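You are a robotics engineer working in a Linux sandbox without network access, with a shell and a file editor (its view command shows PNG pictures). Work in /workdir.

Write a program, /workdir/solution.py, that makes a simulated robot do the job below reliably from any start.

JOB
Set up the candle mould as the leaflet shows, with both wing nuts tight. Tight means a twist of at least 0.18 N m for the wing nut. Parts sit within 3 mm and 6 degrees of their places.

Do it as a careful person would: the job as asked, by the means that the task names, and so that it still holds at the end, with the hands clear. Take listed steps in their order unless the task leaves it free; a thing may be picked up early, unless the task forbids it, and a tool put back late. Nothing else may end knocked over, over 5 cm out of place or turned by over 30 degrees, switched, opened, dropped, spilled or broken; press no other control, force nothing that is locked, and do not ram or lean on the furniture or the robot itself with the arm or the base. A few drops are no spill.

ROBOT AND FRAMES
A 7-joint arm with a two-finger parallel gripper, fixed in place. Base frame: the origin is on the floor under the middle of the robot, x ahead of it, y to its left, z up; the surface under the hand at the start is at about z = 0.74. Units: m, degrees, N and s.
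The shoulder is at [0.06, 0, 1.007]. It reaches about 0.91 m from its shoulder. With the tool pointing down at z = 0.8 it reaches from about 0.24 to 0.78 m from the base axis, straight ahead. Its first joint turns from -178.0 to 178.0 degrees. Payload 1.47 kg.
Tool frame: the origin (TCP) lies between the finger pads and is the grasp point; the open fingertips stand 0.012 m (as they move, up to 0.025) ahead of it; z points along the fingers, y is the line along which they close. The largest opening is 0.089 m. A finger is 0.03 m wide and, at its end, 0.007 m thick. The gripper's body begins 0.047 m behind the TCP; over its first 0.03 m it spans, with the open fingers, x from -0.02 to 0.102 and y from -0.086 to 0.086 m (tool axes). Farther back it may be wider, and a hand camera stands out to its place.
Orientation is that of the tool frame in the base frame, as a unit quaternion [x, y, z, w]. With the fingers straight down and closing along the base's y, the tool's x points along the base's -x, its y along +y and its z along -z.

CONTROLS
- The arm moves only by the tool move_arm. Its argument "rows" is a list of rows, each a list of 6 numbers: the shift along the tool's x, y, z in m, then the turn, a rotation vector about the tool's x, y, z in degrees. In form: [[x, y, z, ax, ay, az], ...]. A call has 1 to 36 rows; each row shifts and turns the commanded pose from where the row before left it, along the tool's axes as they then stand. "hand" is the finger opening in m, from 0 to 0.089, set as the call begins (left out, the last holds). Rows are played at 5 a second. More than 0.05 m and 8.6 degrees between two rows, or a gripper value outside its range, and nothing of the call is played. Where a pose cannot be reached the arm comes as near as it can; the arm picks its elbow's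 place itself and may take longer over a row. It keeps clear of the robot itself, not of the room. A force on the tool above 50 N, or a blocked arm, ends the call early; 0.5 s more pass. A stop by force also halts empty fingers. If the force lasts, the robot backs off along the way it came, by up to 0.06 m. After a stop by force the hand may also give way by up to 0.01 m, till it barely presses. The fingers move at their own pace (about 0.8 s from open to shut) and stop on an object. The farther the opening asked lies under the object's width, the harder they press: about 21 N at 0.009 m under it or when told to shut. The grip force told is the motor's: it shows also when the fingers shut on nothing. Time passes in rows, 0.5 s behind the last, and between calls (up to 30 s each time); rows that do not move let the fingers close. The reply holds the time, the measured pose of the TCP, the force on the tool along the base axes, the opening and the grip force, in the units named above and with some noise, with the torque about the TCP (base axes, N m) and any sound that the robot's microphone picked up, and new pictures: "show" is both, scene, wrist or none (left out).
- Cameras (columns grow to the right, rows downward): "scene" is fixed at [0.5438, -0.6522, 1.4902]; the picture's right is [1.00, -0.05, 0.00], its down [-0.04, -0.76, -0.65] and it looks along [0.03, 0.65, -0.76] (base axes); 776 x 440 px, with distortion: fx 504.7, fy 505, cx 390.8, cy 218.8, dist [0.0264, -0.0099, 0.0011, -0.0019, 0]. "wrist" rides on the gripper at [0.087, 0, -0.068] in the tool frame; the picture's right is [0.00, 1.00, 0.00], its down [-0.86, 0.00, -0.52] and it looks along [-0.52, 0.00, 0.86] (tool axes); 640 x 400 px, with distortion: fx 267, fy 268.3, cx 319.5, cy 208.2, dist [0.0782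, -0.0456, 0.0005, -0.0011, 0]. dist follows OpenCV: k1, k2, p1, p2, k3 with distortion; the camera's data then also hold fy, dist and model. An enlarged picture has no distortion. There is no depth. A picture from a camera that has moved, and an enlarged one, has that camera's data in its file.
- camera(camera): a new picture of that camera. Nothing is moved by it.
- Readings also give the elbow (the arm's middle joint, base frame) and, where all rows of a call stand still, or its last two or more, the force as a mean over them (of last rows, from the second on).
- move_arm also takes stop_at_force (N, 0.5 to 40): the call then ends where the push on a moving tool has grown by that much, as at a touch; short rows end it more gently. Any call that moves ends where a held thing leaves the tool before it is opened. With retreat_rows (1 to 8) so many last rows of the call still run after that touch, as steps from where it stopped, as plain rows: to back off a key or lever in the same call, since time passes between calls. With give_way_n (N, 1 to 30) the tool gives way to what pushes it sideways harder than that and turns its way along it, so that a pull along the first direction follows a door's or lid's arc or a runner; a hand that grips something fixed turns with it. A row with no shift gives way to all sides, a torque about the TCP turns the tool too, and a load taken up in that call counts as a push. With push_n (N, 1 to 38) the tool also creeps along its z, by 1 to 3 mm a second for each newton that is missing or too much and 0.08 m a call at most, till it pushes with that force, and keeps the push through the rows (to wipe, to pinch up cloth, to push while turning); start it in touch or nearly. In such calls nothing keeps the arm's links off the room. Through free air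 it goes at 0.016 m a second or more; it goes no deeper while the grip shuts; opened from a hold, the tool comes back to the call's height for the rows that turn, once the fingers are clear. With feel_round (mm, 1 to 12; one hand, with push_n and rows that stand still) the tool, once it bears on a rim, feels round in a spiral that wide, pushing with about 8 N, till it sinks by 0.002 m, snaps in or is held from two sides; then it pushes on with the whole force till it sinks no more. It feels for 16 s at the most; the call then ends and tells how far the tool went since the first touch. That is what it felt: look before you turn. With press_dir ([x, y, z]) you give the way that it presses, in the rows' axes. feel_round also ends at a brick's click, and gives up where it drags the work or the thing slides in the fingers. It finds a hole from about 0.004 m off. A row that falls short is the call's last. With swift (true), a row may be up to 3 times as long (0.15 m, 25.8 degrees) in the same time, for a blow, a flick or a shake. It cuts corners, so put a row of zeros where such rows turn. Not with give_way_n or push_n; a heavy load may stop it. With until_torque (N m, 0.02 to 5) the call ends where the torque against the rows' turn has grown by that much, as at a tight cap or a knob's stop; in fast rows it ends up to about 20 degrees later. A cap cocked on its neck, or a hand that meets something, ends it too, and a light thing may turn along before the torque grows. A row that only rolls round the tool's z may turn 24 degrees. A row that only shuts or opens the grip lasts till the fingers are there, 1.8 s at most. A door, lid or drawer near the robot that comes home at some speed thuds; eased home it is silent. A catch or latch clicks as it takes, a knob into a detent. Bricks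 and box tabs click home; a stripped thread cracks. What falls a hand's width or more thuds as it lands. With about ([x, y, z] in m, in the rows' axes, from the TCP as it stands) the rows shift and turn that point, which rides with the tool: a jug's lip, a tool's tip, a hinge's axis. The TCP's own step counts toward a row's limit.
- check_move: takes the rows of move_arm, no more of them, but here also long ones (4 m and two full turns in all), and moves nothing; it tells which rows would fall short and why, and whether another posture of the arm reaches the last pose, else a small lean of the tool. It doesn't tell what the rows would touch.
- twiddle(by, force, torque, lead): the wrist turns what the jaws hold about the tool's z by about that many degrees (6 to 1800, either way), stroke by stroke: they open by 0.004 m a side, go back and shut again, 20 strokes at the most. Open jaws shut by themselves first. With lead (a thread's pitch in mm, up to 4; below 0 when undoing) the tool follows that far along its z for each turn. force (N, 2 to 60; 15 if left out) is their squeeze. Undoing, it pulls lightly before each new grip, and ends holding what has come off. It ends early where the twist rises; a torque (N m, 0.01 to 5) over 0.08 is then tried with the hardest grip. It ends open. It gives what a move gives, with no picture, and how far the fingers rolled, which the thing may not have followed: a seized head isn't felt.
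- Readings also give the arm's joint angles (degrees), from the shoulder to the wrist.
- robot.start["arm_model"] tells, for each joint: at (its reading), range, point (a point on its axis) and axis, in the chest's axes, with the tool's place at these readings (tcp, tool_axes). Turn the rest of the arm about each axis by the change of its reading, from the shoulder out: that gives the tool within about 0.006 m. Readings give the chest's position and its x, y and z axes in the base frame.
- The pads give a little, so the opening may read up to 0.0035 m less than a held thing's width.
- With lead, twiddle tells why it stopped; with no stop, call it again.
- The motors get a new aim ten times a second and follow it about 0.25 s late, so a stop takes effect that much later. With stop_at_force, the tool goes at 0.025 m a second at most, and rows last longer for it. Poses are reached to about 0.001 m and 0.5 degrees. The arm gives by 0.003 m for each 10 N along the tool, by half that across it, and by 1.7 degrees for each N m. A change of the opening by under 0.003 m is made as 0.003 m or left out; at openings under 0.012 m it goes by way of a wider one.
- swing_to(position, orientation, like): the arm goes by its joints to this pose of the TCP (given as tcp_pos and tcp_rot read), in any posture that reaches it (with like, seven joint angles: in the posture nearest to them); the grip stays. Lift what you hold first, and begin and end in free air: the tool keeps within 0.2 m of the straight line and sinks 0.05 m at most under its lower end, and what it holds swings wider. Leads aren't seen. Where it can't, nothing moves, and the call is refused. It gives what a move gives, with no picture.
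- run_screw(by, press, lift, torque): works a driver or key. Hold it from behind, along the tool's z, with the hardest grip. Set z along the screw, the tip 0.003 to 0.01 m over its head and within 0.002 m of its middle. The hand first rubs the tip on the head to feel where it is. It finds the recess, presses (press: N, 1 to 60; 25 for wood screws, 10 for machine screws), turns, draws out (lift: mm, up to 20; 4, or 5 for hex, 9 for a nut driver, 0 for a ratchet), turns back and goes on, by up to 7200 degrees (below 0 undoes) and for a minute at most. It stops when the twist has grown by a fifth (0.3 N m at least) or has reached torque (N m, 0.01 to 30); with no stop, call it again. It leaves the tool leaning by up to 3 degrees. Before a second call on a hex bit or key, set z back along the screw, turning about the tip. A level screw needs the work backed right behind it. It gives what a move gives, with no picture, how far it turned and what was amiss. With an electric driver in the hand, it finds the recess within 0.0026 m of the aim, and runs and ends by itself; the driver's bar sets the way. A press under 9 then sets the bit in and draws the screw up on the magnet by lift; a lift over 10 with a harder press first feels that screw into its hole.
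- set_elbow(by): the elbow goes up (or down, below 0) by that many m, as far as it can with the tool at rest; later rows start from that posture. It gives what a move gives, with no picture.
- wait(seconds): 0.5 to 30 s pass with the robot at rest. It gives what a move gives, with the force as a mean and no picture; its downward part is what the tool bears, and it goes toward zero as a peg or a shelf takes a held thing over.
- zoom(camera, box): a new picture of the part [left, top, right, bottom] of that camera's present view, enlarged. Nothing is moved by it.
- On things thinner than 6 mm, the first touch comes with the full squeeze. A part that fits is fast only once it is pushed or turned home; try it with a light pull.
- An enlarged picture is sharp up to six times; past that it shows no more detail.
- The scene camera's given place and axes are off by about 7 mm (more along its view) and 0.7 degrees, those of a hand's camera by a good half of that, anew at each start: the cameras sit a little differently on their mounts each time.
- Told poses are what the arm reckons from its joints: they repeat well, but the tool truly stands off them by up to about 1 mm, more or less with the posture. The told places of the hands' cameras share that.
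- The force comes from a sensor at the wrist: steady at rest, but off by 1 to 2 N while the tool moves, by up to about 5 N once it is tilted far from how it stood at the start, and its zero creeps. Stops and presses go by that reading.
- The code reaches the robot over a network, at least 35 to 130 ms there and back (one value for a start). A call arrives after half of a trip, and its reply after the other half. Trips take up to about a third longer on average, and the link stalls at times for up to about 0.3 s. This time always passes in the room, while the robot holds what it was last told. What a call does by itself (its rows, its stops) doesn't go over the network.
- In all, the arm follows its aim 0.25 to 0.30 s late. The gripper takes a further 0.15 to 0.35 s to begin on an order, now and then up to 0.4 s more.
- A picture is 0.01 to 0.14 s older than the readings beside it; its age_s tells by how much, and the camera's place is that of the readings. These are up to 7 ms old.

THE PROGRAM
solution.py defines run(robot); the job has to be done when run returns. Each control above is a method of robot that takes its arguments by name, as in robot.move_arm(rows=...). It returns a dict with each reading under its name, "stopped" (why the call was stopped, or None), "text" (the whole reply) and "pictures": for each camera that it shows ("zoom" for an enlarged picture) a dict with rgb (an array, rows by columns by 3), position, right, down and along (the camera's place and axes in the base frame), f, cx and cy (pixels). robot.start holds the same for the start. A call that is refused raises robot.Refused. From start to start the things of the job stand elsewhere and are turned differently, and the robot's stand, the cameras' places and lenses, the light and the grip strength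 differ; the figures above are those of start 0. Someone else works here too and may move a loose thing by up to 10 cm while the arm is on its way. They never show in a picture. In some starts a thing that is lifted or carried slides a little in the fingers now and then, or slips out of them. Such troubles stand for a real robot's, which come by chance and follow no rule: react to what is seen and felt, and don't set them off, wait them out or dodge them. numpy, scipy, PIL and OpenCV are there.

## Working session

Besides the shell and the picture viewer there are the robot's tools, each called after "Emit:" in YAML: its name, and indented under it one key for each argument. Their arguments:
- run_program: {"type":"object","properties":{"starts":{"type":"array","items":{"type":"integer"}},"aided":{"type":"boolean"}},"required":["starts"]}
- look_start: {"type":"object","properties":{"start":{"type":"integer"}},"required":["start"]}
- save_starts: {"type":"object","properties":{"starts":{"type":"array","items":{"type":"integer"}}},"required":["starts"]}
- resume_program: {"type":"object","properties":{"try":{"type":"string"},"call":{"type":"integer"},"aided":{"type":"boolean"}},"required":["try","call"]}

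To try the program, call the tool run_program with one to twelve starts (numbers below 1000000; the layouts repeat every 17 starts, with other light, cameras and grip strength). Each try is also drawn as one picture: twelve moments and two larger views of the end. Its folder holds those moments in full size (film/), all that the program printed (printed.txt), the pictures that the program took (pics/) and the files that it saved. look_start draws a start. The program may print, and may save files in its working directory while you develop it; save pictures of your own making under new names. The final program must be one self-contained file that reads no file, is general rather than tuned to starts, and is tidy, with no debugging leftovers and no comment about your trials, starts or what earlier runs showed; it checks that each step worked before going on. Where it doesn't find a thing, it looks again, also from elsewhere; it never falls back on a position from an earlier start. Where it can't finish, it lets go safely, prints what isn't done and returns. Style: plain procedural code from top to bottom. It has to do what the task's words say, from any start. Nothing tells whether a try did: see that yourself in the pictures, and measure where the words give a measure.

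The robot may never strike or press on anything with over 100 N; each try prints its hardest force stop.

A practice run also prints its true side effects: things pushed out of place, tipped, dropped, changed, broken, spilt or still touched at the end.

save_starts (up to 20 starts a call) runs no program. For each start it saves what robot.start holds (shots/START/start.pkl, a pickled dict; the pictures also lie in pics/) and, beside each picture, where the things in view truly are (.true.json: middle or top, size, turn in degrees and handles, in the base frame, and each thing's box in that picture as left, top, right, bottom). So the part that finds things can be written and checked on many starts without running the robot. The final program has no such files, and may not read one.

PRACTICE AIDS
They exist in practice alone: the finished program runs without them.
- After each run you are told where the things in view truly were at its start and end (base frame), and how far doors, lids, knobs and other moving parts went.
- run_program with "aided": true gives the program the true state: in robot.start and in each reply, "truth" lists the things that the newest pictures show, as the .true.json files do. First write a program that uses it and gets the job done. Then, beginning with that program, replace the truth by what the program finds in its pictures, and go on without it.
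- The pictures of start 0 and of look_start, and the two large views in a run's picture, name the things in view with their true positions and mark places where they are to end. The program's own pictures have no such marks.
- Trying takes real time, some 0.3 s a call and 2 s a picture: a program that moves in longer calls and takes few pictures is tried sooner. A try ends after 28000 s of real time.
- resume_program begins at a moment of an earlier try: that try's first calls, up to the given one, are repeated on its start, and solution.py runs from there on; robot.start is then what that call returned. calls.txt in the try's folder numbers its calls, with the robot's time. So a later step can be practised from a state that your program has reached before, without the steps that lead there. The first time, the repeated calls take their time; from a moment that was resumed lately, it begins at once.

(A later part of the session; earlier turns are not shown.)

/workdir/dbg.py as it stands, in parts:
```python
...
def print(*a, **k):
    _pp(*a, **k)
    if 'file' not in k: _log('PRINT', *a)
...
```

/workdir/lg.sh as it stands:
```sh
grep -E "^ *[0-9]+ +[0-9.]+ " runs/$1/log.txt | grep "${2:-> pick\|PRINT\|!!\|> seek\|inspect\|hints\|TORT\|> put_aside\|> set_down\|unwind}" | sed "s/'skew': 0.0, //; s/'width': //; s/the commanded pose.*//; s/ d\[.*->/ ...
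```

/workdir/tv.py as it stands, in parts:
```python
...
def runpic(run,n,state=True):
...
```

```bash
cd /workdir && sh lg.sh 033_start173 "" 150 | head -70; echo ------; grep -n "" runs/033_start173/log.txt | awk '$2>=255 && $2<=300' | cut -c1-230 | head -70
```

```text
  25   41.5  > seek first nut [pic1 pic2 pic3 pic4]
  25   41.5    < hints [pic1 pic2 pic3 pic4] first nut arr = [[ 518.  -386.   740.3] [780.  -66.  740.3] [780.  602.  740.3]] 
  29   60.7    < inspect first nut [ 518.  -386.   740.3] = True pic14 share 0.80 -> T[ 511.7 -386.   748.7] tilt90.0 yaw79.5 TRUE [776. -65. 748.] [ 
  29   60.7  > seek second nut [pic1 pic2 pic3 pic4]
  29   60.7    < hints [pic1 pic2 pic3 pic4] second nut arr = [[780.  -66.  740.3] [780.  602.  740.3] [742.  624.  740.3]] 
  33   70.1    < inspect second nut [780.  -66.  740.3] = True pic16 share 0.81 -> T[785.9 -61.4 748.4] tilt89.8 yaw-70.6 TRUE [776. -65. 748.] [ 521.
  33   70.1  > pick square seal {0.046, 'cost': 0.629, 'total': 4.678}final>seat
  55  104.6  > pick six-sided seal {0.046, 'cost': 1.082, 'total': 4.829}final>seat
  78  143.2  > pick round seal {0.046, 'cost': 2.922, 'total': 4.194}move
  85  157.4  > set_down T[ 391.7 -241.   740.3] tilt0.0 yaw54.0
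  91  168.1  > pick round seal {0.046, 'cost': 1.082, 'total': 4.546}final>seat
 113  206.4  > pick six-sided pin {0.005, 'cost': 0.004, 'total': 0.012}final>seat
 133  241.6  > pick square pin {0.005, 'cost': 0.004, 'total': 0.004}final>seat
 150  270.9  > pick round pin {0.005, 'cost': 0.0, 'total': 0.03}final>seat
 159  283.8    !! None ['heard: thud']
 159  285.3    TORTURE round pin 9 16 T[612.9  27.1 985.1] tilt179.7 yaw-57.7
 160  286.7  PRINT trying again: the round pin slipped out of the fingers
 160  286.7    > seek round pin
 168  305.5      < hints [pic51 pic52 pic53 pic54] round pin arr = [[581.3  46.4 761.3] [564.4  36.4 757. ] [548.9  33.7 740.3] [658.9  85.7 740.3]] 
 172  317.5      < inspect round pin [581.3  46.4 761.3] = True pic56 share 0.73 -> T[625.4  75.3 766.1] tilt95.8 yaw31.6 TRUE [ 605. -118.  821.] [60
 179  335.5  > pick round pin {0.006, 'cost': 12.195, 'total': 12.66}spare
 186  349.4  > set_down T[364.5 345.  752.8] tilt95.8 yaw133.6
 190  362.4    > seek round pin
 198  381.9      < hints [pic61 pic62 pic63 pic64] round pin arr = [[402.  305.7 746.9] [382.7 324.4 747. ] [368.3 337.6 740.3] [438.3 267.6 740.3]] 
 203  392.6      < inspect round pin [402.  305.7 746.9] = True pic66 share 0.86 -> T[364.3 342.6 750.2] tilt94.6 yaw133.7 TRUE [ 605. -118.  821.] [6
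 203  392.6  > pick round pin {0.005, 'cost': 2.294, 'total': 7.506}final>seat
 203  392.6    > unwind
 222  432.4  > pick square tube {0.046, 'cost': 0.021, 'total': 0.178}final>seat
 224  435.9    !! None ['out of reach, approached as far as the arm can: row 1']
 242  473.8  > pick six-sided tube {0.046, 'cost': 0.261, 'total': 0.336}final>seat
 250  491.1    TORTURE six-sided tube 15 30 T[466.2 -87.9 856. ] tilt177.6 yaw-41.6
 251  492.8  PRINT trying again: the six-sided tube slipped out of the fingers
 251  492.8    > seek six-sided tube
 261  513.9      < hints [pic79 pic80 pic81 pic82] six-sided tube arr = [[385.7 -43.9 763.2] [416.8 -69.5 740.3] [ 546.8 -129.5  740.3] [422.8 -39.5 7
 266  525.7      < inspect six-sided tube [385.7 -43.9 763.2] = True pic84 share 0.93 -> T[423.8 -55.8 763.3] tilt90.4 yaw-106.7 TRUE [759. 243. 780.]
 280  555.2  PRINT trying again: the square pin does not sit right
 284  565.3  > pick square pin {0.006, 'cost': 2.888, 'total': 2.891}spare
 290  577.8  > set_down T[401.8 307.8 740.3] tilt0.1 yaw42.2
 294  590.2    > seek square pin
 302  607.5      < hints [pic93 pic94 pic95 pic96] square pin arr = [[338.5 321.5 746.9] [308.3 330.1 746.9] [387.2 308.2 740.3] [289.2 332.2 740.3]] 
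 306  616.8      < inspect square pin [338.5 321.5 746.9] = True pic98 share 0.86 -> T[389.9 309.4 750.5] tilt94.4 yaw-12.7 TRUE [ 605. -118.  821.] [
 306  616.8  > pick square pin {0.005, 'cost': 0.027, 'total': 0.361}move
 306  616.8    > unwind
 315  636.3  > set_down T[437.2 268.6 751.7] tilt95.2 yaw-48.0
 321  645.6  > pick square pin {0.005, 'cost': 0.094, 'total': 0.415}final
 328  661.0  > set_down T[437.2 268.6 751.7] tilt95.2 yaw-48.0
 334  669.3  > pick square pin {0.005, 'cost': 0.094, 'total': 0.415}final
 341  680.0  > set_down T[437.2 268.6 751.7] tilt95.2 yaw-48.0
 347  688.4  > pick square pin {0.005, 'cost': 0.094, 'total': 0.415}final
 354  699.2  > set_down T[437.2 268.6 751.7] tilt95.2 yaw-48.0
 360  707.7  > pick square pin {0.005, 'cost': 0.094, 'total': 0.415}final
 367  718.7  > set_down T[437.2 268.6 751.7] tilt95.2 yaw-48.0
 373  727.2  > pick square pin {0.005, 'cost': 0.094, 'total': 0.415}final
 380  738.1  > set_down T[437.2 268.6 751.7] tilt95.2 yaw-48.0
 386  746.5  > pick square pin {0.005, 'cost': 0.094, 'total': 0.415}final
 393  757.5  > set_down T[437.2 268.6 751.7] tilt95.2 yaw-48.0
 399  765.9  > pick square pin {0.005, 'cost': 0.094, 'total': 0.415}final
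 406  776.8  > set_down T[437.2 268.6 751.7] tilt95.2 yaw-48.0
 412  785.3  > pick square pin {0.005, 'cost': 0.094, 'total': 0.415}final
 419  796.1  > set_down T[437.2 268.6 751.7] tilt95.2 yaw-48.0
 425  804.3  > pick square pin {0.005, 'cost': 0.094, 'total': 0.415}final
 432  815.3  > set_down T[437.2 268.6 751.7] tilt95.2 yaw-48.0
 438  823.6  > pick square pin {0.005, 'cost': 0.093, 'total': 0.414}final
 445  834.5  > set_down T[437.2 268.6 751.7] tilt95.2 yaw-48.0
 451  842.9  > pick square pin {0.005, 'cost': 0.094, 'total': 0.415}final
 458  853.9  > set_down T[437.2 268.6 751.7] tilt95.2 yaw-48.0
 464  862.4  > pick square pin {0.005, 'cost': 0.094, 'total': 0.415}final
 471  873.5  > set_down T[437.2 268.6 751.7] tilt95.2 yaw-48.0
 477  882.0  > pick square pin {0.005, 'cost': 0.094, 'total': 0.415}final
 484  893.1  > set_down T[437.2 268.6 751.7] tilt95.2 yaw-48.0
------
277: 256  500.0      elbow {'by': 0.05930583766439378} [78.5, -13.0, -127.7, 121.2, 30.4, 75.3, -130.0] [0.0807, -0.1027, 1.285]
278: 257  509.4      < travel T[470.3  53.1 922.2] tilt135.0 yaw-92.2 = None z921.9 err[-0.5  0.7 -0.3] F[0.5, 0.4, 0.5] w0.0336 g0.0 J[103, 55, -89, 122, 11, 68, 95]
279: 259  509.4      elbow {'by': 0.12645865329495187} [69.3, 11.0, -43.7, 121.3, -32.9, 76.4, 132.2] [0.127, 0.0739, 1.287]
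280: 260  513.9      < travel T[381.3  42.2 909.3] tilt130.0 yaw-57.2 = None z909.9 err[0.  0.3 0.5] F[0.1, 0.0, 0.4] w0.0336 g0.0 J[72, -25, -32, 156, -65, 76, 136]
281: 261  513.9      < hints [pic79 pic80 pic81 pic82] six-sided tube arr = [[385.7 -43.9 763.2] [416.8 -69.5 740.3] [ 546.8 -129.5  740.3] [422.8 -39.5 740.3]] 
282: 262  519.4      < travel T[387.  -44.1 910.5] tilt175.0 yaw-7.7 = None z910.6 err[-0.4  0.1  0.1] F[0.3, -0.2, 0.4] w0.0336 g0.0 J[69, -56, -65, 141, -47, 81, 41]
283: 264  519.4      elbow {'by': 0.12289767395558025} [25.6, -22.8, -31.7, 144.9, -13.0, 60.5, 11.3] [0.0071, -0.056, 1.2939]
284: 265  525.7      < travel T[ 352.9 -146.9  860.7] tilt135.0 yaw72.3 = None z861.1 err[-0.2  0.2  0.3] F[0.2, -0.7, 0.6] w0.0336 g0.0 J[41, -50, -90, 142, -11, 59, -104]
285: 266  525.7      refresh six-sided tube pic84 share 0.93 d[ 0.  -0.1  0. ] r[-0.5 -0.3  0. ] T[423.8 -55.8 763.3] tilt90.4 yaw-106.7
286: 266  525.7      < inspect six-sided tube [385.7 -43.9 763.2] = True pic84 share 0.93 d[ 0.  -0.1  0. ] r[-0.5 -0.3  0. ] T[423.8 -55.8 763.3] tilt90.4 yaw-106.7 -> T[423.8 -55.8 763.3] tilt90.4 yaw-106.7 TRUE [759. 243. 780.]
287: 268  528.6  elbow {'by': 0.11663363558285965} [0.3, -10.5, -50.0, 137.2, 30.6, 77.0, -134.4] [0.0399, -0.0401, 1.3009]
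288: 269  532.5  < travel T[ 580.4 -140.4 1003.7] tilt150.0 yaw74.8 = None z1003.5 err[-0.3 -0.1 -0.1] F[0.0, -0.6, 0.8] w0.0336 g0.1 J[6, 19, -39, 93, 40, 84, -117]
289: 271  539.5  < travel T[ 597.3   44.  1003.7] tilt150.0 yaw-85.2 = None z1003.8 err[-0.5  0.1  0.1] F[0.5, 0.0, 0.5] w0.0336 g0.0 J[73, 35, -74, 96, 4, 72, 86]
290: 272  539.5  refresh base pic86 share 0.85 d[ 0.2 -0.   0. ] r[-0.  0.  0.] T[605.2 -49.7 739.8] tilt0.1 yaw-90.0
291: 273  539.5  elbow {'by': 0.04895580311839142} [53.2, 20.1, -43.3, 95.2, -16.9, 74.3, 101.9] [0.1709, 0.088, 1.269]
292: 274  545.2  < travel T[549.2 -43.7 948.4] tilt160.0 yaw-5.1 = None z948.3 err[-0.6  0.2 -0. ] F[0.4, -0.5, 0.6] w0.0336 g0.1 J[43, -10, -47, 134, -13, 33, 10]
293: 275  545.2  refresh square seal pic87 share 0.54 d[-0.8 -0.4  0.3] r[ 0. -0. -0.] T[607.2 -51.7 755.8] tilt0.2 yaw0.0
294: 275  545.2  refresh square pin pic87 share 0.91 d[0.1 0.  1.7] r[ 0.  -0.1  0.1] T[605.6 -49.6 770.9] tilt0.1 yaw30.1
295: 275  545.2  refresh square pin pic87 share 0.91 d[0.  0.  0.3] r[-0.  0.  0.] T[605.6 -49.6 771.2] tilt0.1 yaw30.1
296: 275  545.2  < look_over square pin = True [0.0002 0.0025 0.2036]
297: 276  549.7  < travel T[ 584.6 -126.7  938.3] tilt150.0 yaw74.8 = None z938.5 err[-0.1  0.   0.2] F[0.1, -0.8, 0.7] w0.0336 g0.0 J[15, 25, -48, 99, 48, 79, -123]
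298: 277  549.7  refresh square seal pic88 share 0.52 d[0.2 0.  0.2] r[ 0.  0. -0.] T[605.7 -51.8 755.9] tilt0.2 yaw0.0
299: 277  549.7  refresh square pin pic88 share 0.91 d[-0.1 -0.5 -0.1] r[-0.   0.   0.1] T[605.7 -49.8 771.2] tilt0.1 yaw30.2
300: 277  549.7  refresh square pin pic88 share 0.91 d[-0.  -0.   0.3] r[ 0.  -0.   0.1] T[605.7 -49.9 771.5] tilt0.1 yaw30.3
301: 277  549.7  < look_over square pin = True [0.0003 0.0027 0.1973]
302: 278  549.7  elbow {'by': 0.022236366614746476} [4.9, 21.5, -35.2, 100.6, 43.0, 75.2, -120.4] [0.2089, -0.018, 1.264]
303: 279  555.2  < travel T[569.7 -46.6 959. ] tilt170.0 yaw-5.2 = None z959.7 err[-0.3  0.3  0.6] F[0.4, -0.7, 0.6] w0.0336 g0.0 J[34, 2, -40, 119, 1, 49, -1]
304: 280  555.2  refresh square seal pic89 share 0.75 d[-0.3 -0.  -0.2] r[-0.  0. -0.] T[605.4 -49.6 755.6] tilt0.2 yaw0.1
305: 280  555.2  refresh square pin pic89 share 0.92 d[ 0.6  0.5 -0.2] r[ 0.   0.1 -0. ] T[606.  -49.4 771.1] tilt0.1 yaw30.3
306: 280  555.2  refresh square pin pic89 share 0.91 d[ 0.1 -0.   0.4] r[-0.   0.  -0.1] T[606.  -49.4 771.5] tilt0.1 yaw30.2
307: 280  555.2  < look_over square pin = True [0.0006 0.0029 0.1768]
308: 280  555.2  PRINT trying again: the square pin does not sit right
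309: 281  559.5  < travel T[ 580.6 -140.4 1003.7] tilt150.0 yaw74.8 = None z1003.4 err[ 0.4  0.  -0.2] F[0.1, -0.7, 0.7] w0.0336 g0.1 J[5, 19, -38, 93, 40, 83, -116]
310: 283  565.3  < travel T[ 533.5   11.  1003.7] tilt150.0 yaw-40.2 = None z1003.2 err[ 0.5  0.  -0.4] F[0.6, -0.4, 0.5] w0.0336 g0.1 J[25, -13, -15, 132, -37, 46, 72]
311: 284  565.3  refresh base pic91 share 0.85 d[-0.1 -0.1  0. ] r[-0.   0.  -0.1] T[605.1 -49.8 739.9] tilt0.1 yaw-90.0
312: 284  565.3  > pick square pin {'width': 0.006, 'cost': 2.888, 'total': 2.891}spare
313: 285  570.3    < travel T[608.3 -48.1 940.1] tilt180.0 yaw31.7 = None z939.3 err[ 0.7 -0.  -0.7] F[0.2, -0.5, 0.6] w0.0204 g0.1 J[14, 17, -22, 100, 7, 63, -41]
314: 286  570.3    refresh square pin pic92 share 0.88 d[1.3 1.  0. ] r[-0.  -0.   1.2] T[607.4 -48.5 771.5] tilt0.1 yaw31.3
315: 286  570.3    refresh square pin pic92 share 0.88 d[ 0. -0.  0.] r[-0.  -0.   0.6] T[607.4 -48.5 771.5] tilt0.1 yaw31.9
316: 288  573.6    < sink 0.0300 6 0.0050 [  -0.    0. 1000.] = False z889.3 err[ 0.2 -0.1 -0.8] F[0.2, -0.4, 0.5] w0.0204 g0.0 J[13, 21, -21, 104, 9, 56, -42]
317: 289  575.1    < set_hand 0.0000 = None z889.5 err[ 0.4 -0.2 -0.6] F[0.4, -0.5, 0.6] w0.0048 g20.8 J[13, 21, -21, 104, 9, 56, -42]
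318: 290  577.8  < pick = True 
319: 290  577.8  > set_down T[401.8 307.8 740.3] tilt0.1 yaw42.2
320: 291  583.5    < travel T[404.  309.8 883.3] tilt179.7 yaw43.5 = None z883.7 err[-0.4  0.1  0.3] F[0.3, -0.4, 0.4] w0.0048 g19.8 J[36, 4, 5, 126, 0, 49, -1]
321: 292  587.1    < sink 0.0280 3 = True z861.7 err[-0.3  0.1  0. ] F[0.2, -0.6, 1.1] w0.0048 g20.5 J[36, 6, 5, 127, 0, 45, -1]
322: 293  588.7    < set_hand 0.0210 = None z861.7 err[-0.3  0.1  0. ] F[0.3, -0.5, 0.6] w0.0209 g0.0 J[36, 6, 5, 127, 0, 45, -1]
323: 294  590.2  > recover square pin
324: 294  590.2    > seek square pin
325: 295  591.8      < travel T[384.6 293.2 973.6] tilt170.0 yaw42.1 = None z973.8 err[-0.  -0.1  0.1] F[0.4, -0.5, 0.4] w0.0209 g0.0 J[35, -13, 6, 132, 1, 50, -1]
326: 297  596.6      < travel T[475.9 189.  922.2] tilt135.0 yaw122.1 = None z922.5 err[-0.2  0.1  0.2] F[0.3, -0.4, 0.7] w0.0209 g0.1 J[19, 14, -15, 112, 42, 82, -135]
327: 299  604.7      < travel T[290.1 394.7 922.2] tilt135.0 yaw-37.9 = None z921.9 err[-0.  -0.5 -0.3] F[0.4, -0.4, 0.5] w0.0209 g0.1 J[80, 14, -1, 112, -39, 79, 133]
```

```bash
cd /workdir && sh lg.sh 033_start179 "" 150 | head -50; echo; sh lg.sh 033_start178 "!!\|PRINT\|TORT" 250
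```

```text
  25   39.6  > seek first nut [pic1 pic2 pic3 pic4]
  25   39.6    < hints [pic1 pic2 pic3 pic4] first nut arr = [[ 570.  -188.   740.8] [ 492.  -208.   740.8] [ 572.  -158.   740.8]] 
  29   58.8    < inspect first nut [ 570.  -188.   740.8] = True pic14 share 0.77 -> T[ 559.3 -182.6  747.7] tilt90.0 yaw101.3 TRUE [ 497. -197.  748.
  29   58.8  > seek second nut [pic1 pic2 pic3 pic4]
  29   58.8    < hints [pic1 pic2 pic3 pic4] second nut arr = [[ 492.  -208.   740.8] [ 496.  -178.   740.8] [560.  648.  740.8]] 
  33   68.9    < inspect second nut [ 492.  -208.   740.8] = True pic16 share 0.79 -> T[ 506.5 -199.5  747.9] tilt90.0 yaw-102.2 TRUE [ 497. -197.  74
  33   68.9  > pick round seal {0.046, 'cost': 0.0, 'total': 4.411}final>seat
  56  112.8  > pick square seal {0.046, 'cost': 0.004, 'total': 4.575}final>seat
  81  150.1  > pick six-sided seal {0.046, 'cost': 1.262, 'total': 4.997}final>seat
 104  188.0  > pick six-sided pin {0.005, 'cost': 0.0, 'total': 0.012}final>seat
 122  219.4  > pick square pin {0.005, 'cost': 0.0, 'total': 0.0}final>seat
 139  247.1  > pick round pin {0.005, 'cost': 0.0, 'total': 0.016}final>seat
 156  273.1  > pick square tube {0.046, 'cost': 0.184, 'total': 0.388}final>seat
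 165  290.1    !! None ['heard: thud']
 165  291.4    TORTURE square tube 17 29 T[504.8  69.  921.8] tilt168.2 yaw78.0
 166  292.8  PRINT trying again: the square tube slipped out of the fingers
 166  292.8    > seek square tube
 174  311.4      < hints [pic54 pic55 pic56 pic57] square tube arr = [[542.1  49.5 773.5] [448.3  89.3 740.8] [550.3  79.3 740.8] [514.3  69.3 740.8]]
 178  330.9      < inspect square tube [542.1  49.5 773.5] = True pic59 share 0.89 -> T[561.   15.  778.6] tilt97.5 yaw-172.8 TRUE [860. 285. 780.] [5
 182  345.6  > pick square tube {0.046, 'cost': 3.198, 'total': 11.722}move
 188  356.2    > seek square tube
 197  376.3      < hints [pic63 pic64 pic65 pic66] square tube arr = [[546.8  53.3 773.6] [450.3  81.7 740.8] [554.3   9.7 740.8] [556.3  81.7 740.8]]
 202  398.2      < inspect square tube [546.8  53.3 773.6] = True pic68 share 0.86 -> T[561.   16.8 778.4] tilt97.1 yaw23.7 TRUE [860. 285. 780.] [547
 202  398.2  > pick square tube {0.046, 'cost': 3.473, 'total': 11.997}move
 209  417.8    > seek square tube
 209  417.8      > unwind
 219  440.6      < hints [pic70 pic71 pic72 pic73] square tube arr = [[549.6  56.1 774.1] [448.9  89.4 740.8] [554.9  13.4 740.8] [546.9 105.4 740.8]]
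 223  461.3      < inspect square tube [549.6  56.1 774.1] = True pic75 share 0.80 -> T[560.5  17.6 778.8] tilt96.4 yaw18.3 TRUE [860. 285. 780.] [549
 223  461.3  > pick square tube {0.054, 'cost': 7.99, 'total': 8.659}spare
 231  481.6  > set_down T[420.3 272.6 779.5] tilt96.4 yaw30.3
 235  491.6    > seek square tube
 243  515.1      < hints [pic77 pic78 pic79 pic80] square tube arr = [[404.2 308.9 763.7] [414.5 267.1 740.8] [444.5 287.1 740.8] [364.5 321.1 740.8]]
 248  526.6      < inspect square tube [404.2 308.9 763.7] = True pic82 share 0.91 -> T[379.9 340.1 762.5] tilt89.5 yaw38.3 TRUE [860. 285. 780.] [404
 248  526.6  > pick square tube {0.046, 'cost': 2.911, 'total': 4.953}move
 254  537.2  > set_down T[401.8 307.8 740.8] tilt0.0 yaw-18.0
 260  548.0  > pick square tube {0.046, 'cost': 0.277, 'total': 0.48}final>seat
 278  584.7  > pick six-sided tube {0.046, 'cost': 0.356, 'total': 0.516}final>seat
 288  602.5    TORTURE six-sided tube 13 27 T[503.1 -42.4 850.5] tilt173.9 yaw-38.8
 289  603.9  PRINT trying again: the six-sided tube slipped out of the fingers
 289  603.9    > seek six-sided tube
 298  622.4      < hints [pic92 pic93 pic94 pic95] six-sided tube arr = [[425.7  -5.2 763.7] [ 567.9 -151.8  740.8] [453.9 -33.8 740.8] [ 495.9 -173.8
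 303  633.4      < inspect six-sided tube [425.7  -5.2 763.7] = True pic97 share 0.93 -> T[463.2 -20.  762.9] tilt90.1 yaw68.5 TRUE [860. 285. 780.] [
 309  646.8  > pick six-sided tube {0.053, 'cost': 4.748, 'total': 13.041}move
 316  659.1  > set_down T[428.6 278.1 763.8] tilt90.0 yaw42.0
 322  670.6  > pick round tube {0.046, 'cost': 1.855, 'total': 3.62}move
 329  683.8  > set_down T[ 401.3 -379.   740.8] tilt0.0 yaw-123.0
 331  690.0    TORTURE round tube 19 36 T[ 640.2 -296.   839.8] tilt145.6 yaw-61.9
 332  691.5  PRINT trying again: the round tube slipped out of the fingers
 332  691.5    > seek round tube
 341  714.4      < hints [pic103 pic104 pic105 pic106] round tube arr = [[ 576.1 -232.   763.7] [ 576.2 -250.9  763.8] [ 618.2 -251.6  740.8] [ 610.2 

 166  289.9    !! None ['heard: thud']
 166  291.6    TORTURE six-sided tube 8 14 T[587.1 149.2 978.6] tilt179.7 yaw87.1
 167  293.2  PRINT trying again: the six-sided tube slipped out of the fingers
 240  454.9    !! None ['heard: thud']
 240  456.4    TORTURE square tube 12 25 T[643.2 303.9 977.5] tilt170.1 yaw-34.4
 241  458.1  PRINT trying again: the square tube slipped out of the fingers
 312  605.5    TORTURE bridge 20 28 T[464.8 317.6 826.1] tilt172.2 yaw72.5
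 313  607.0  PRINT trying again: the bridge slipped out of the fingers
 353  697.2    !! stopped in row 10: the held thing left the tool; 
 354  701.8  PRINT trying again: the first nut slipped out of the fingers
 370  766.6  !! None ['out of reach, approached as far as the arm can: row 1']
 402  826.2    TORTURE second nut 15 20 T[ 537.9 -115.4  796. ] tilt163.5 yaw-99.8
 403  827.9  PRINT trying again: the second nut slipped out of the fingers
 417  888.8  !! None ['out of reach, approached as far as the arm can: row 1']
 433  919.8    !! stopped in row 16: the held thing left the tool; 
 434  925.5  PRINT trying again: the second nut slipped out of the fingers
 495 1093.3  PRINT the mould is set up and both nuts are tight
 495 1093.3  PRINT calls 495 pics 155 cpu 244 time 1093.3 [] [2, 2]
```

```bash
cd /workdir && grep -n "" runs/033_start173/log.txt | awk '$2>=133 && $2<=150 || $2>=222 && $2<=243' | cut -c1-200 | grep -v "elbow\|< travel" | head -90; cat > q5.py <<'E'
from tv import *
import sys
run=sys.argv[1]
for n in map(int,sys.argv[2:]):
    p=runpic(run,n)
    print(n,[(t['name'],(np.array(t['centre'])*1e3).round(1).tolist()) for t in p['truth'] if 'centre' in t and any(k in t['name'] for k in ('pin','seal','tube'))])
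E
python3 q5.py 033_start173 47 48 49 50 70 75 76 77 86 87 89
```

```text
135: 133  241.6  refresh six-sided seal pic42 share 0.79 d[-0.1 -0.   0.1] r[0. 0. 0.] T[ 605.3 -118.4  755.1] tilt0.3 yaw-150.1
136: 133  241.6  refresh six-sided pin pic42 share 0.89 d[0.1 0.3 0.4] r[ 0.4 -0.  -0.1] T[ 605.4 -118.1  768.7] tilt0.1 yaw-30.1
137: 133  241.6  refresh six-sided pin pic42 share 0.90 d[ 0.  -0.   0.1] r[ 0.  0. -0.] T[ 605.5 -118.1  768.8] tilt0.2 yaw-30.1
138: 133  241.6  < look_over six-sided pin = True [0.0003 0.0007 0.4205]
139: 133  241.6  > pick square pin {'width': 0.005, 'cost': 0.004, 'total': 0.004}final>seat
141: 135  246.8    refresh block pic43 share 0.91 d[ 0.3 -0.  -0. ] r[ 0.  -0.   0.1] T[677.1 186.4 740.2] tilt0.1 yaw88.0
142: 136  246.8    refresh square pin pic44 share 0.90 d[ 0.1 -0.2  0. ] r[-0.1  0.  -0. ] T[677.2 186.2 744.2] tilt0.1 yaw88.0
143: 136  246.8    refresh square pin pic44 share 0.90 d[ 0. -0. -0.] r[-0. -0. -0.] T[677.2 186.2 744.2] tilt0.1 yaw88.0
144: 138  250.5    < sink 0.0300 6 0.0050 [   0.    0. 1000.] = False z834.2 err[ 0.3 -0.1 -0.6] F[-0.1, -0.4, 0.1] w0.0209 g0.1 J[1, 44, 21, 78, -17, 61, -31]
145: 139  252.0    < set_hand 0.0000 = None z834.3 err[ 0.4 -0.2 -0.5] F[0.0, -0.3, 0.0] w0.0048 g20.8 J[1, 44, 21, 78, -17, 61, -31]
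146: 140  254.0  < pick = True 
147: 140  254.0  > insert square pin T[ 0.  0. 13.] tilt0.0 yaw30.0
149: 142  258.3    < measure_load pic45 = True pic45 share 0.86 d[0. 0. 0.] r[-0.  0. -0.] T[605.2 -49.9 811.5] tilt0.4 yaw29.9 held [ 0.1 -0.1 90. ] vs plan [ 0.1 -0.1 -0.6] [-0.   0.1 -0.1]
150: 142  258.3    refresh square seal pic45 share 0.45 d[ 0.4 -1.1  0.1] r[ 0.  0. -0.] T[605.7 -52.5 755.4] tilt0.2 yaw0.1
151: 144  260.7    < measure_load pic46 = True pic46 share 0.87 d[ 0. -0.  0.] r[0. 0. 0.] T[606.2 -49.1 791.8] tilt0.4 yaw30.1 held [ 0.4  0.4 90.3] vs plan [ 0.4  0.4 -0.3] [-0.   0.2 -0.2]
152: 144  260.7    refresh square seal pic46 share 0.76 d[ 0.2 -0.1  0.1] r[-0.  0. -0.] T[605.9 -49.7 755.5] tilt0.2 yaw0.1
153: 146  266.4    < sink 0.0170 4 0.0015 = True z858.4 err[ 0.1 -0.2  0. ] F[0.0, -0.2, 0.3] w0.0048 g20.6 J[-15, 22, 11, 107, -5, 51, -1]
154: 147  266.4    < measure_load pic47 = True pic47 share 0.92 d[ 0.  -0.   0.1] r[-0.   0.1  0. ] T[605.9 -49.5 768.3] tilt0.4 yaw30.2 held [ 0.2  0.3 90.1] vs plan [ 0.2  0.3 -0.5] [-0.  -0.1 -0.3]
155: 148  269.3    < set_hand 0.0208 = None z858.4 err[ 0.2 -0.2  0. ] F[-0.2, -0.1, 0.1] w0.0209 g0.1 J[-15, 22, 11, 106, -5, 51, -1]
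156: 150  270.9  refresh square seal pic48 share 0.81 d[0.1 0.1 0.1] r[-0.  0.  0.] T[606.  -49.6 755.6] tilt0.2 yaw0.1
157: 150  270.9  refresh square pin pic48 share 0.88 d[0.  0.2 0.2] r[ 0.2  0.3 -0.1] T[606.  -49.4 768.8] tilt0.3 yaw29.9
158: 150  270.9  refresh square pin pic48 share 0.89 d[0.1 0.  0.2] r[-0.   0.1 -0.1] T[606.1 -49.4 769.1] tilt0.4 yaw29.8
159: 150  270.9  < look_over square pin = True [0.0002 0.0005 0.3767]
160: 150  270.9  > pick round pin {'width': 0.005, 'cost': 0.0, 'total': 0.03}final>seat
235: 222  432.4  refresh round seal pic71 share 0.72 d[-0.1  0.3 -0. ] r[-0.  0. -0.] T[605.5  18.7 755.2] tilt0.3 yaw10.4
236: 222  432.4  refresh round pin pic71 share 0.86 d[ 0.   0.4 -0.2] r[-0.1  0.2  0.1] T[605.5  19.1 768.9] tilt0.1 yaw-34.5
237: 222  432.4  refresh round pin pic71 share 0.86 d[-0.  0.  0.] r[-0.  -0.   0.1] T[605.5  19.1 769. ] tilt0.1 yaw-34.4
238: 222  432.4  < look_over round pin = True [0.0004 0.0008 0.2119]
239: 222  432.4  > pick square tube {'width': 0.046, 'cost': 0.021, 'total': 0.178}final>seat
241: 224  435.9    !! None ['out of reach, approached as far as the arm can: row 1']
243: 226  441.9    refresh square tube pic72 share 0.95 d[ 0.  -0.3  0. ] r[-0.1  0.1 -0.4] T[626.5 312.4 740.3] tilt0.2 yaw33.2
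244: 226  441.9    refresh square tube pic72 share 0.95 d[-0.1 -0.1  0. ] r[-0.1  0.1 -0. ] T[626.5 312.3 740.3] tilt0.2 yaw33.2
245: 228  445.3    < sink 0.0300 6 0.0050 [   0.    0. 1000.] = False z813.4 err[-0.1  0.1 -0.2] F[0.3, -0.5, 0.4] w0.0617 g0.0 J[37, 40, -11, 86, 10, 48, -10]
246: 229  446.9    < set_hand 0.0340 = None z813.4 err[-0.1 -0.1 -0.2] F[0.4, -0.4, 0.6] w0.0461 g22.3 J[37, 40, -11, 86, 10, 48, -10]
247: 230  449.0  < pick = True 
248: 230  449.0  > insert square tube T[ 0.  0. 16.] tilt0.0 yaw90.0
250: 232  455.5    < measure_load pic73 = True pic73 share 0.89 d[-0. -0. -0.] r[ 0.  0. -0.] T[604.5 -49.4 900.3] tilt0.2 yaw89.5 held [-6.1 -0.2 73.2] vs plan [ 0.1 -0.2  0.2] [0.1 0.3 0.2]
251: 232  455.5    refresh square seal pic73 share 0.73 d[-0.1  0.4  0. ] r[-0.  0. -0.] T[605.2 -49.2 755.4] tilt0.2 yaw-0.0
252: 234  458.7    < measure_load pic74 = True pic74 share 0.92 d[ 0. -0. -0.] r[ 0. -0.  0.] T[605.2 -48.8 812.4] tilt0.4 yaw90.2 held [-6.2  0.1 73.3] vs plan [0.1 0.1 0.4] [-0.1  0.3 -0.1]
253: 234  458.7    refresh square seal pic74 share 0.81 d[0.4 0.1 0. ] r[0. 0. 0.] T[605.6 -49.1 755.5] tilt0.2 yaw0.0
254: 236  461.9    < measure_load pic75 = True pic75 share 0.92 d[ 0. -0. -0.] r[0. 0. 0.] T[606.3 -49.3 792.8] tilt0.4 yaw90.1 held [-6.3  0.4 72.9] vs plan [-0.   0.4  0. ] [-0.1  0.2 -0. ]
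255: 236  461.9    refresh square seal pic75 share 0.81 d[ 0.1 -0.1  0.1] r[0.  0.  0.1] T[605.7 -49.2 755.5] tilt0.2 yaw0.1
256: 238  468.7    < sink 0.0140 4 0.0015 = True z844.4 err[-0.2 -0.9  0. ] F[-0.1, -0.2, 1.3] w0.0461 g21.9 J[18, 25, -28, 107, 21, 52, -111]
257: 239  468.7    < measure_load pic76 = True pic76 share 0.91 d[0. 0. 0.] r[ 0. -0.  0.] T[605.5 -49.4 771. ] tilt0.3 yaw90.1 held [-5.7  0.1 73.2] vs plan [0.6 0.1 0.3] [-0.1  0.4 -0.1]
258: 240  472.4    < set_hand 0.0620 = None z844.4 err[-0.3 -1.   0. ] F[0.2, -0.4, 0.5] w0.0624 g0.0 J[18, 25, -28, 107, 21, 52, -111]
259: 242  473.8  refresh square seal pic77 share 0.67 d[ 0.1  1.  -0.1] r[0. 0. 0.] T[605.8 -50.2 755.4] tilt0.2 yaw0.1
260: 242  473.8  refresh square tube pic77 share 0.89 d[-2.3 -0.5 -0.4] r[ 0.1 -0.2  0. ] T[605.6 -49.7 771.1] tilt0.2 yaw90.1
261: 242  473.8  refresh square tube pic77 share 0.89 d[-0.1 -0.1 -0. ] r[-0.   0.1 -0. ] T[605.5 -49.8 771.1] tilt0.2 yaw90.1
262: 242  473.8  < look_over square tube = True [0.0024 -0.0005 0.1047]
263: 242  473.8  > pick six-sided tube {'width': 0.046, 'cost': 0.261, 'total': 0.336}final>seat
47 [('round seal', [605.0, 18.0, 768.0]), ('round mould tube', [759.0, 243.0, 780.0]), ('wick pin', [605.0, -118.0, 821.0]), ('square seal', [605.0, -49.0, 767.0]), ('square mould tube', [626.0, 312.0, 780.0]), ('wick pin', [606.0, -49.0, 821.0]), ('six-sided seal', [605.0, -118.0, 767.0]), ('six-sided mould tube', [382.0, 113.0, 780.0]), ('wick pin', [675.0, 137.0, 797.0]), ('pin block', [677.0, 187.0, 748.0])]
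48 [('round seal', [605.0, 18.0, 768.0]), ('round mould tube', [759.0, 243.0, 780.0]), ('wick pin', [605.0, -118.0, 821.0]), ('square seal', [605.0, -49.0, 767.0]), ('square mould tube', [626.0, 312.0, 780.0]), ('wick pin', [605.0, -49.0, 821.0]), ('six-sided seal', [605.0, -118.0, 767.0]), ('six-sided mould tube', [382.0, 113.0, 780.0]), ('wick pin', [675.0, 137.0, 797.0]), ('pin block', [677.0, 187.0, 748.0])]
49 [('round seal', [605.0, 18.0, 768.0]), ('round mould tube', [759.0, 243.0, 780.0]), ('wick pin', [605.0, -118.0, 821.0]), ('square seal', [605.0, -49.0, 767.0]), ('square mould tube', [626.0, 312.0, 780.0]), ('wick pin', [605.0, -49.0, 821.0]), ('six-sided seal', [605.0, -118.0, 767.0]), ('six-sided mould tube', [382.0, 113.0, 780.0]), ('wick pin', [675.0, 137.0, 797.0]), ('pin block', [677.0, 187.0, 748.0])]
50 [('round seal', [605.0, 18.0, 768.0]), ('round mould tube', [759.0, 243.0, 780.0]), ('wick pin', [605.0, -118.0, 821.0]), ('square seal', [605.0, -49.0, 767.0]), ('square mould tube', [626.0, 312.0, 780.0]), ('wick pin', [605.0, -49.0, 821.0]), ('six-sided seal', [605.0, -118.0, 767.0]), ('six-sided mould tube', [382.0, 113.0, 780.0]), ('wick pin', [675.0, 137.0, 797.0]), ('pin block', [677.0, 187.0, 748.0])]
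70 [('round seal', [605.0, 18.0, 767.0]), ('round mould tube', [759.0, 243.0, 780.0]), ('wick pin', [605.0, -118.0, 821.0]), ('square seal', [605.0, -49.0, 767.0]), ('square mould tube', [626.0, 312.0, 780.0]), ('wick pin', [605.0, -49.0, 821.0]), ('six-sided seal', [605.0, -118.0, 767.0]), ('six-sided mould tube', [382.0, 113.0, 780.0]), ('wick pin', [606.0, 18.0, 821.0]), ('pin block', [677.0, 187.0, 748.0])]
75 [('round seal', [605.0, 18.0, 767.0]), ('round mould tube', [759.0, 243.0, 780.0]), ('wick pin', [605.0, -118.0, 821.0]), ('square seal', [605.0, -49.0, 767.0]), ('square mould tube', [606.0, -49.0, 833.0]), ('wick pin', [605.0, -49.0, 821.0]), ('six-sided seal', [605.0, -118.0, 767.0]), ('six-sided mould tube', [382.0, 113.0, 780.0]), ('wick pin', [606.0, 19.0, 821.0]), ('pin block', [677.0, 187.0, 748.0])]
76 [('round seal', [605.0, 18.0, 767.0]), ('round mould tube', [759.0, 243.0, 780.0]), ('wick pin', [605.0, -118.0, 821.0]), ('square seal', [605.0, -49.0, 767.0]), ('square mould tube', [605.0, -50.0, 811.0]), ('wick pin', [605.0, -49.0, 821.0]), ('six-sided seal', [605.0, -118.0, 767.0]), ('six-sided mould tube', [382.0, 113.0, 780.0]), ('wick pin', [606.0, 19.0, 821.0]), ('pin block', [677.0, 187.0, 748.0])]
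77 [('round seal', [605.0, 18.0, 767.0]), ('round mould tube', [759.0, 243.0, 780.0]), ('wick pin', [605.0, -118.0, 821.0]), ('square seal', [605.0, -49.0, 767.0]), ('square mould tube', [605.0, -50.0, 811.0]), ('wick pin', [605.0, -49.0, 821.0]), ('six-sided seal', [605.0, -118.0, 767.0]), ('six-sided mould tube', [382.0, 113.0, 780.0]), ('wick pin', [606.0, 19.0, 821.0]), ('pin block', [677.0, 187.0, 748.0])]
86 [('round seal', [605.0, 18.0, 767.0]), ('round mould tube', [759.0, 243.0, 780.0]), ('wick pin', [605.0, -118.0, 821.0]), ('square seal', [605.0, -49.0, 767.0]), ('square mould tube', [605.0, -50.0, 811.0]), ('wick pin', [605.0, -49.0, 821.0]), ('six-sided seal', [605.0, -118.0, 767.0]), ('six-sided mould tube', [385.0, -44.0, 763.0]), ('wick pin', [606.0, 19.0, 821.0]), ('pin block', [677.0, 187.0, 748.0])]
87 [('round seal', [605.0, 18.0, 767.0]), ('round mould tube', [759.0, 243.0, 780.0]), ('wick pin', [605.0, -118.0, 821.0]), ('square seal', [605.0, -49.0, 767.0]), ('square mould tube', [605.0, -50.0, 811.0]), ('wick pin', [605.0, -49.0, 821.0]), ('six-sided seal', [605.0, -118.0, 767.0]), ('six-sided mould tube', [385.0, -44.0, 763.0]), ('wick pin', [606.0, 19.0, 821.0]), ('pin block', [677.0, 187.0, 748.0])]
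89 [('round seal', [605.0, 18.0, 767.0]), ('round mould tube', [759.0, 243.0, 780.0]), ('wick pin', [605.0, -118.0, 821.0]), ('square seal', [605.0, -49.0, 767.0]), ('square mould tube', [605.0, -50.0, 811.0]), ('wick pin', [605.0, -49.0, 821.0]), ('six-sided seal', [605.0, -118.0, 767.0]), ('six-sided mould tube', [385.0, -44.0, 763.0]), ('wick pin', [606.0, 19.0, 821.0]), ('pin block', [677.0, 187.0, 748.0])]
```

```bash
cd /workdir && diff <(cat src_031/*.py) <(cat src/*.py) | head -250
```

```text
383a384,390
> def brass_only(pic):
>     """The picture without the edges that have nothing as yellow as brass beside them."""
>     colour = np.exp(pic['image']) - 20
>     brass = (colour[..., :2].min(2) - colour[..., 2]) / colour.max(2) > 0.31
>     return dict(pic, field=edge_field(pic) * cv2.dilate(brass.astype(np.uint8), np.ones((5, 5)))[..., None])
> 
> 
462a470
>         score[apply(pose, m['V'])[:, 2].min() + low[2] + step[2] * np.arange(1, size[2] + 1) < S['table'] - 0.002] = 0
732c740,743
<     """Takes the tool to the goal; the opening changes and the elbow is raised once the hand is clear."""
---
>     """Takes the tool to the goal; the opening changes and the elbow is raised once the hand is clear.
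>     An arm that has drifted toward the ends of its joints is unwound first."""
>     if (np.abs(S['reply']['joint angles'])[[0, 2, 4]] > [120, 120, 140]).any():
>         unwind()
1020,1022c1031,1039
<     """Fits a thing anew near its noted pose; tells whether the pictures show it there."""
<     thing = THINGS[name]
<     pose, share = fit(pics, thing['kind'], thing['pose'], play, span, covering(name))
---
>     """Fits a thing anew near its noted pose and, while in doubt, from a little to each side of it.
>     Tells whether the pictures show it there."""
>     thing, fits = THINGS[name], []
>     for x, y in ((0, 0), (0.002, 0), (-0.002, 0), (0, 0.002), (0, -0.002)):
>         pose, share = fit(pics, thing['kind'], shift(x, y) @ thing['pose'], play, span, covering(name))
>         fits.append((pose, share - 0.1 * bool(x or y)))
>         if fits[-1][1] > SURE + 0.05:
>             break
>     pose, share = max(fits, key=lambda f: f[1])
1038c1055,1056
<     pics, fits = [unexplained(pic, covers) for pic in pics], []
---
>     alike, fits = [cover for cover in covers if cover[0] is MODELS[kind]], []
>     pics = [brass_only(unexplained(pic, alike)) if kind == 'pin' else unexplained(pic, covers) for pic in pics]
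1054,1055c1072,1074
<     """Tries each way of lying on the table and, while none fits well, on the mould's plate and in all other ways."""
<     m, fits = MODELS[THINGS[name]['kind']], []
---
>     """Tries each way of lying on the table and, while none fits well, on the mould's plate and in all other ways.
>     A seal is also tried in its seat, where the rim's edges would mask its own."""
>     thing, m, fits = THINGS[name], MODELS[THINGS[name]['kind']], []
1060,1061c1079,1080
<             floor = [[x, y, level] for x, y, _ in box]
<             fits += [f for rest in m['rests'] for f in candidates(pics, name, floor, [rest], cell, 3)]
---
>             floor, each = [[x, y, level] for x, y, _ in box], max(3, count // len(m['rests']))
>             fits += [f for rest in m['rests'] for f in candidates(pics, name, floor, [rest], cell, each)]
1065c1084,1088
<     return fits
---
>     if 'seal' in name and THINGS['base']['pose'] is not None:
>         seat = THINGS['base']['pose'] @ thing['at']
>         if (box[0] < seat[:3, 3])[:2].all() and (seat[:3, 3] < box[1])[:2].all():
>             fits.append(fit(pics, thing['kind'], seat, (1, 1, 3, 3, 3, 3), 0.004, covering(name)))
>     return sorted(fits, key=lambda f: -f[1])
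1084a1108,1109
>             if share > SEEN:
>                 point = apply(pose, MODELS[kind]['middle'])
1101,1104c1126,1130
<     """Pictures of the whole table."""
<     pics = []
<     for heading, radius, lean in ((0, 0.45, 20), (-35, 0.45, 20), (-36, 0.7, 25), (-12, 0.7, 25),
<                                   (12, 0.7, 25), (36, 0.7, 25), (38, 0.45, 20)):
---
>     """Pictures of the whole table, from other places each time."""
>     pics, aside = [], (0, 8, -8)[S['surveys'] % 3]
>     S['surveys'] += 1
>     for heading, radius, lean in np.array([(0, 0.45, 20), (-35, 0.45, 20), (-36, 0.7, 25), (-12, 0.7, 25),
>                                            (12, 0.7, 25), (36, 0.7, 25), (38, 0.45, 20)]) + [aside, 0, 0]:
1167,1169c1193,1198
<     pics = survey()
<     if not find_base(pics):
<         raise RuntimeError('the base was not found')
---
>     for _ in range(3):
>         pics = survey()
>         if find_base(pics):
>             break
>     else:
>         raise LookupError('the base was not found')
1386c1415,1416
<     """Presses a seal or a tube home with the fingertips; the aim draws inward as the loaded arm gives outward."""
---
>     """Presses a seal or a tube home with the fingertips; the aim draws inward as the loaded arm gives outward.
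>     Tells whether there was room for it."""
1391,1392c1421,1424
<     tool = tools[np.argmin(strain(tools) + abs(turns) / 60
<                            + crowding(body_points(shift(z=-0.004) @ tools, width), room(name)))]
---
>     cost = strain(tools) + abs(turns) / 60 + crowding(body_points(shift(z=-0.004) @ tools, width), room(name))
>     tool = tools[np.argmin(cost)]
>     if cost.min() >= 100:
>         return False
1400c1432,1433
<     rise(0.03, hand=0.036 if 'seal' in name else width)
---
>     rise(0.03, hand=0.036)
>     return True
1413,1430c1446,1466
<     """Checks a thing in its place, and presses it home if it stands high."""
<     thing = THINGS[name]
<     for force in (22, 36, 36, None):
<         if not look_over(name):
<             go_and_see(middle_of(name), name=name)
<             if not look_over(name):
<                 thing.update(pose=None, on=None)
<                 raise RuntimeError(f'the {name} is not where it was put')
<         aside, above, lean = seat_error(name)
<         home = aside < 0.0025 and above < thing['tolerance'] and lean < (8 if name in NUTS else 3)
<         if home or riding_on(name) and on_its_way_in(name):
<             thing['done'] = True
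<             return
<         if not (force and on_its_way_in(name) and ('seal' in name or 'tube' in name)):
<             break
<         press(name, force)
<     thing['on'] = None
<     raise RuntimeError(f'the {name} does not sit right')
---
>     """Checks a thing in its place, and presses it home if it stands high. A fault has to show from three sides."""
>     thing, views = THINGS[name], list(VIEWS[:2])
>     forces = [22, 36, 36] if 'seal' in name or 'tube' in name else []
>     while True:
>         seen = look_over(name)
>         if seen and on_its_way_in(name):
>             _, above, lean = seat_error(name)
>             if above < thing['tolerance'] and lean < (8 if name in NUTS else 3) or held_down(name):
>                 thing['done'] = True
>                 return
>             if forces and press(name, forces.pop(0)):
>                 continue
>         if not views:
>             thing.update(pose=thing['pose'] if seen else None, on=None)
>             raise RuntimeError(f'the {name} does not sit right')
>         go_and_see(middle_of(name), 0.22, *views.pop(), name=name)
> 
> 
> def held_down(name):
>     """Whether a later part keeps the fingers off this seal or tube; the nuts then press it home."""
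>     return bool(riding_on(name)) or 'tube' in name and THINGS['bridge']['on'] == 'base'
1435c1471
<     return aside < 0.003 and above < THINGS[name]['entry'] + ('round' in name) * 0.001 - 0.0005 and lean < 12
---
>     return aside < 0.004 and above < THINGS[name]['entry'] + ('round' in name) * 0.001 - 0.0005 and lean < 12
1609c1645
<     if S['held']:
---
>     if S['held'] and 'base' not in lost:
1611,1612d1646
<     elif max(abs(S['reply']['joint angles'][i]) for i in (0, 2)) > 115:
<         unwind()
1633c1667
<         except (RuntimeError, S['robot'].Refused) as trouble:
---
>         except (RuntimeError, ValueError, S['robot'].Refused) as trouble:
1639c1673
<     S.update(robot=robot, held=None, mishap=False, table=TABLE, mount_error=np.eye(4))
---
>     S.update(robot=robot, held=None, mishap=False, surveys=0, table=TABLE, mount_error=np.eye(4))
1648c1682
<         except (RuntimeError, robot.Refused) as trouble:
---
>         except (RuntimeError, ValueError, robot.Refused) as trouble:
```

```bash
cd /workdir && for s in 179 180 183; do echo == $s; grep -n "found no way" runs/033_start$s/log.txt | head -1 | cut -c1-400; n=$(grep -n "found no way" runs/033_start$s/log.txt | head -1 | cut -d: -f1); sed -n "$((n-32)),$((n))p" runs/033_start$s/log.txt | grep "travel\|elbow\|pick\|unwind\|set_down\|insert" | sed 's/= None z.*g[0-9.]* J/J/' | cut -c1-170; done; grep -h -A1 "> unwind" runs/03[123]*/log.txt | grep -c unwind
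```

```text
== 179
669: 661 1477.5  PRINT trying again: it found no way there; nothing moved
 632 1382.9  < pick = True 
 632 1382.9  > set_down T[ 437.9 -262.5  748.8] tilt90.0 yaw-36.0
 634 1392.9    < travel T[ 428.7 -273.7  794.3] tilt159.4 yaw53.0 J[-25, 15, -4, 129, -32, 39, -56]
 640 1403.3      < travel T[ 414.4 -257.   974.2] tilt170.0 yaw-35.9 J[-28, -13, -7, 132, -2, 50, 1]
 642 1408.0      < travel T[ 331.4 -368.   922.7] tilt135.0 yaw44.1 J[-44, 16, -30, 111, 46, 85, -137]
 644 1415.9      < travel T[ 494.1 -143.6  922.7] tilt135.0 yaw-115.9 J[17, 15, -18, 112, -36, 77, 130]
 646 1418.6      < travel T[ 408.2 -117.7  909.9] tilt130.0 yaw-80.9 J[20, -14, -13, 151, -64, 63, 130]
 648 1452.2      < travel T[ 397.9 -244.8  860.5] tilt170.0 yaw-35.9 J[28, -13, -65, 145, -23, 32, 17]
 650 1456.7      < travel T[ 362.3 -335.1  817.5] tilt135.0 yaw44.1 J[44, -69, -103, 122, -28, 55, -86]
 651 1456.7  > pick first nut {'width': 0.04, 'cost': 5.019, 'total': 6.988}final>seat
 652 1456.7    elbow {'by': 0.16728228391679312} [86.0, -24.9, -150.0, 121.4, 35.6, 58.6, -133.5] [0.075, -0.1661, 1.2541]
 653 1466.3    < travel T[ 433.  -265.6  815.9] tilt176.4 yaw-125.9 J[117, -12, -153, 130, -3, 37, 91]
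 659 1475.1  < pick = True 
 659 1475.1  > insert first nut T[-119.    0.  131.] tilt0.0 yaw120.0
 659 1475.1    > unwind
== 180
491: 466  976.1  PRINT trying again: it found no way there; nothing moved
 434  905.7    < travel T[ 399.7 -273.8  818.4] tilt174.5 yaw-76.1 J[105, -6, -146, 138, 0, 31, 35]
 441  916.0  < pick = False 
 441  916.0      > unwind
 444  925.2      < travel T[ 390.2 -281.   975. ] tilt170.0 yaw-40.4 J[-19, -15, -19, 133, -6, 51, 5]
 446  930.0      < travel T[ 298.8 -385.2  923.5] tilt135.0 yaw39.6 J[-37, 18, -44, 112, 49, 87, -140]
 448  938.2      < travel T[ 478.5 -174.1  923.5] tilt135.0 yaw-120.4 J[35, 18, -43, 114, -30, 74, 126]
 450  941.1      < travel T[ 394.9 -141.7  910.7] tilt130.0 yaw-85.4 J[43, -19, -38, 151, -68, 71, 133]
 452  948.3      < travel T[ 381.1 -273.6  908.6] tilt170.0 yaw-40.4 J[41, -47, -73, 137, -56, 61, 40]
 454  948.3      elbow {'by': 0.09965076800936677} [4.1, -15.3, -44.0, 141.6, -16.7, 40.7, 12.5] [0.022, -0.039, 1.3001]
 455  954.4      < travel T[ 324.2 -365.7  863.2] tilt135.0 yaw39.6 J[41, -48, -105, 121, -3, 56, -103]
 456  954.4  > pick square pin {'width': 0.018, 'cost': 4.712, 'total': 4.985}spare
 457  954.4    elbow {'by': 0.08850783790888082} [83.0, -19.0, -153.9, 119.3, 36.7, 66.6, -132.6] [0.0659, -0.1421, 1.2689]
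 458  963.9    < travel T[ 390.6 -249.5  816.6] tilt180.0 yaw-46.0 J[106, -5, -143, 139, -5, 36, 12]
 464  973.8  < pick = True 
 464  973.8  > set_down T[ 451.9 -221.3  751.6] tilt94.0 yaw-22.4
 464  973.8    > unwind
== 183
317: 301  586.4  PRINT trying again: it found no way there; nothing moved
 270  522.0      < travel T[438.7  94.2 915.3] tilt170.0 yaw14.0 J[40, -20, -26, 147, -13, 41, 10]
 272  526.6      < travel T[481.   -4.3 870.1] tilt135.0 yaw94.0 J[34, 23, -60, 122, 57, 85, -148]
 274  526.6  elbow {'by': 0.02660417979125817} [20.7, 17.2, -44.2, 123.2, 51.6, 79.5, -145.2] [0.1878, 0.0091, 1.2759]
 275  531.9  < travel T[506.2  -0.2 972.3] tilt135.0 yaw45.4 J[24, -21, -34, 145, 47, 34, -92]
 277  538.4  < travel T[556.  231.8 972.3] tilt135.0 yaw-69.6 J[33, 26, 11, 88, -45, 88, 124]
 278  538.4  > pick square tube {'width': 0.046, 'cost': 0.73, 'total': 0.871}final>seat
 279  543.5    < travel T[473.1 102.7 863.2] tilt165.0 yaw10.9 J[14, -7, 0, 149, -2, 23, 5]
 281  545.7      < travel T[451.7  97.4 972.5] tilt170.0 yaw14.0 J[15, -20, -1, 139, 0, 50, 0]
 283  550.6      < travel T[483.1 -37.6 921.1] tilt135.0 yaw94.0 J[6, 12, -33, 117, 43, 83, -139]
 285  558.8      < travel T[416.3 231.4 921.1] tilt135.0 yaw-66.0 J[54, 10, -1, 118, -38, 80, 135]
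 287  561.7      < travel T[341.2 182.3 908.2] tilt130.0 yaw-31.0 J[62, -19, -1, 156, -58, 64, 130]
 289  567.0      < travel T[434.  178.9 915.3] tilt170.0 yaw25.6 J[74, -19, -47, 142, -21, 43, 16]
 291  571.6      < travel T[495.2  90.9 870.1] tilt135.0 yaw105.6 J[101, -60, -98, 122, -18, 59, -90]
 292  571.6  < pick = False 
 292  571.6  > pick square tube {'width': 0.046, 'cost': 0.308, 'total': 1.096}final>seat
 293  571.6    elbow {'by': 0.14180357621318085} [133.9, -20.2, -138.1, 121.2, 31.9, 64.5, -129.0] [0.1811, -0.075, 1.268]
 294  577.3    < travel T[466.1 194.3 863.1] tilt175.1 yaw100.8 J[153, -6, -129, 131, 0, 43, -76]
 299  584.3  < pick = True 
 299  584.3  > insert square tube T[ 0.  0. 16.] tilt0.0 yaw0.0
 299  584.3    > unwind
234
```

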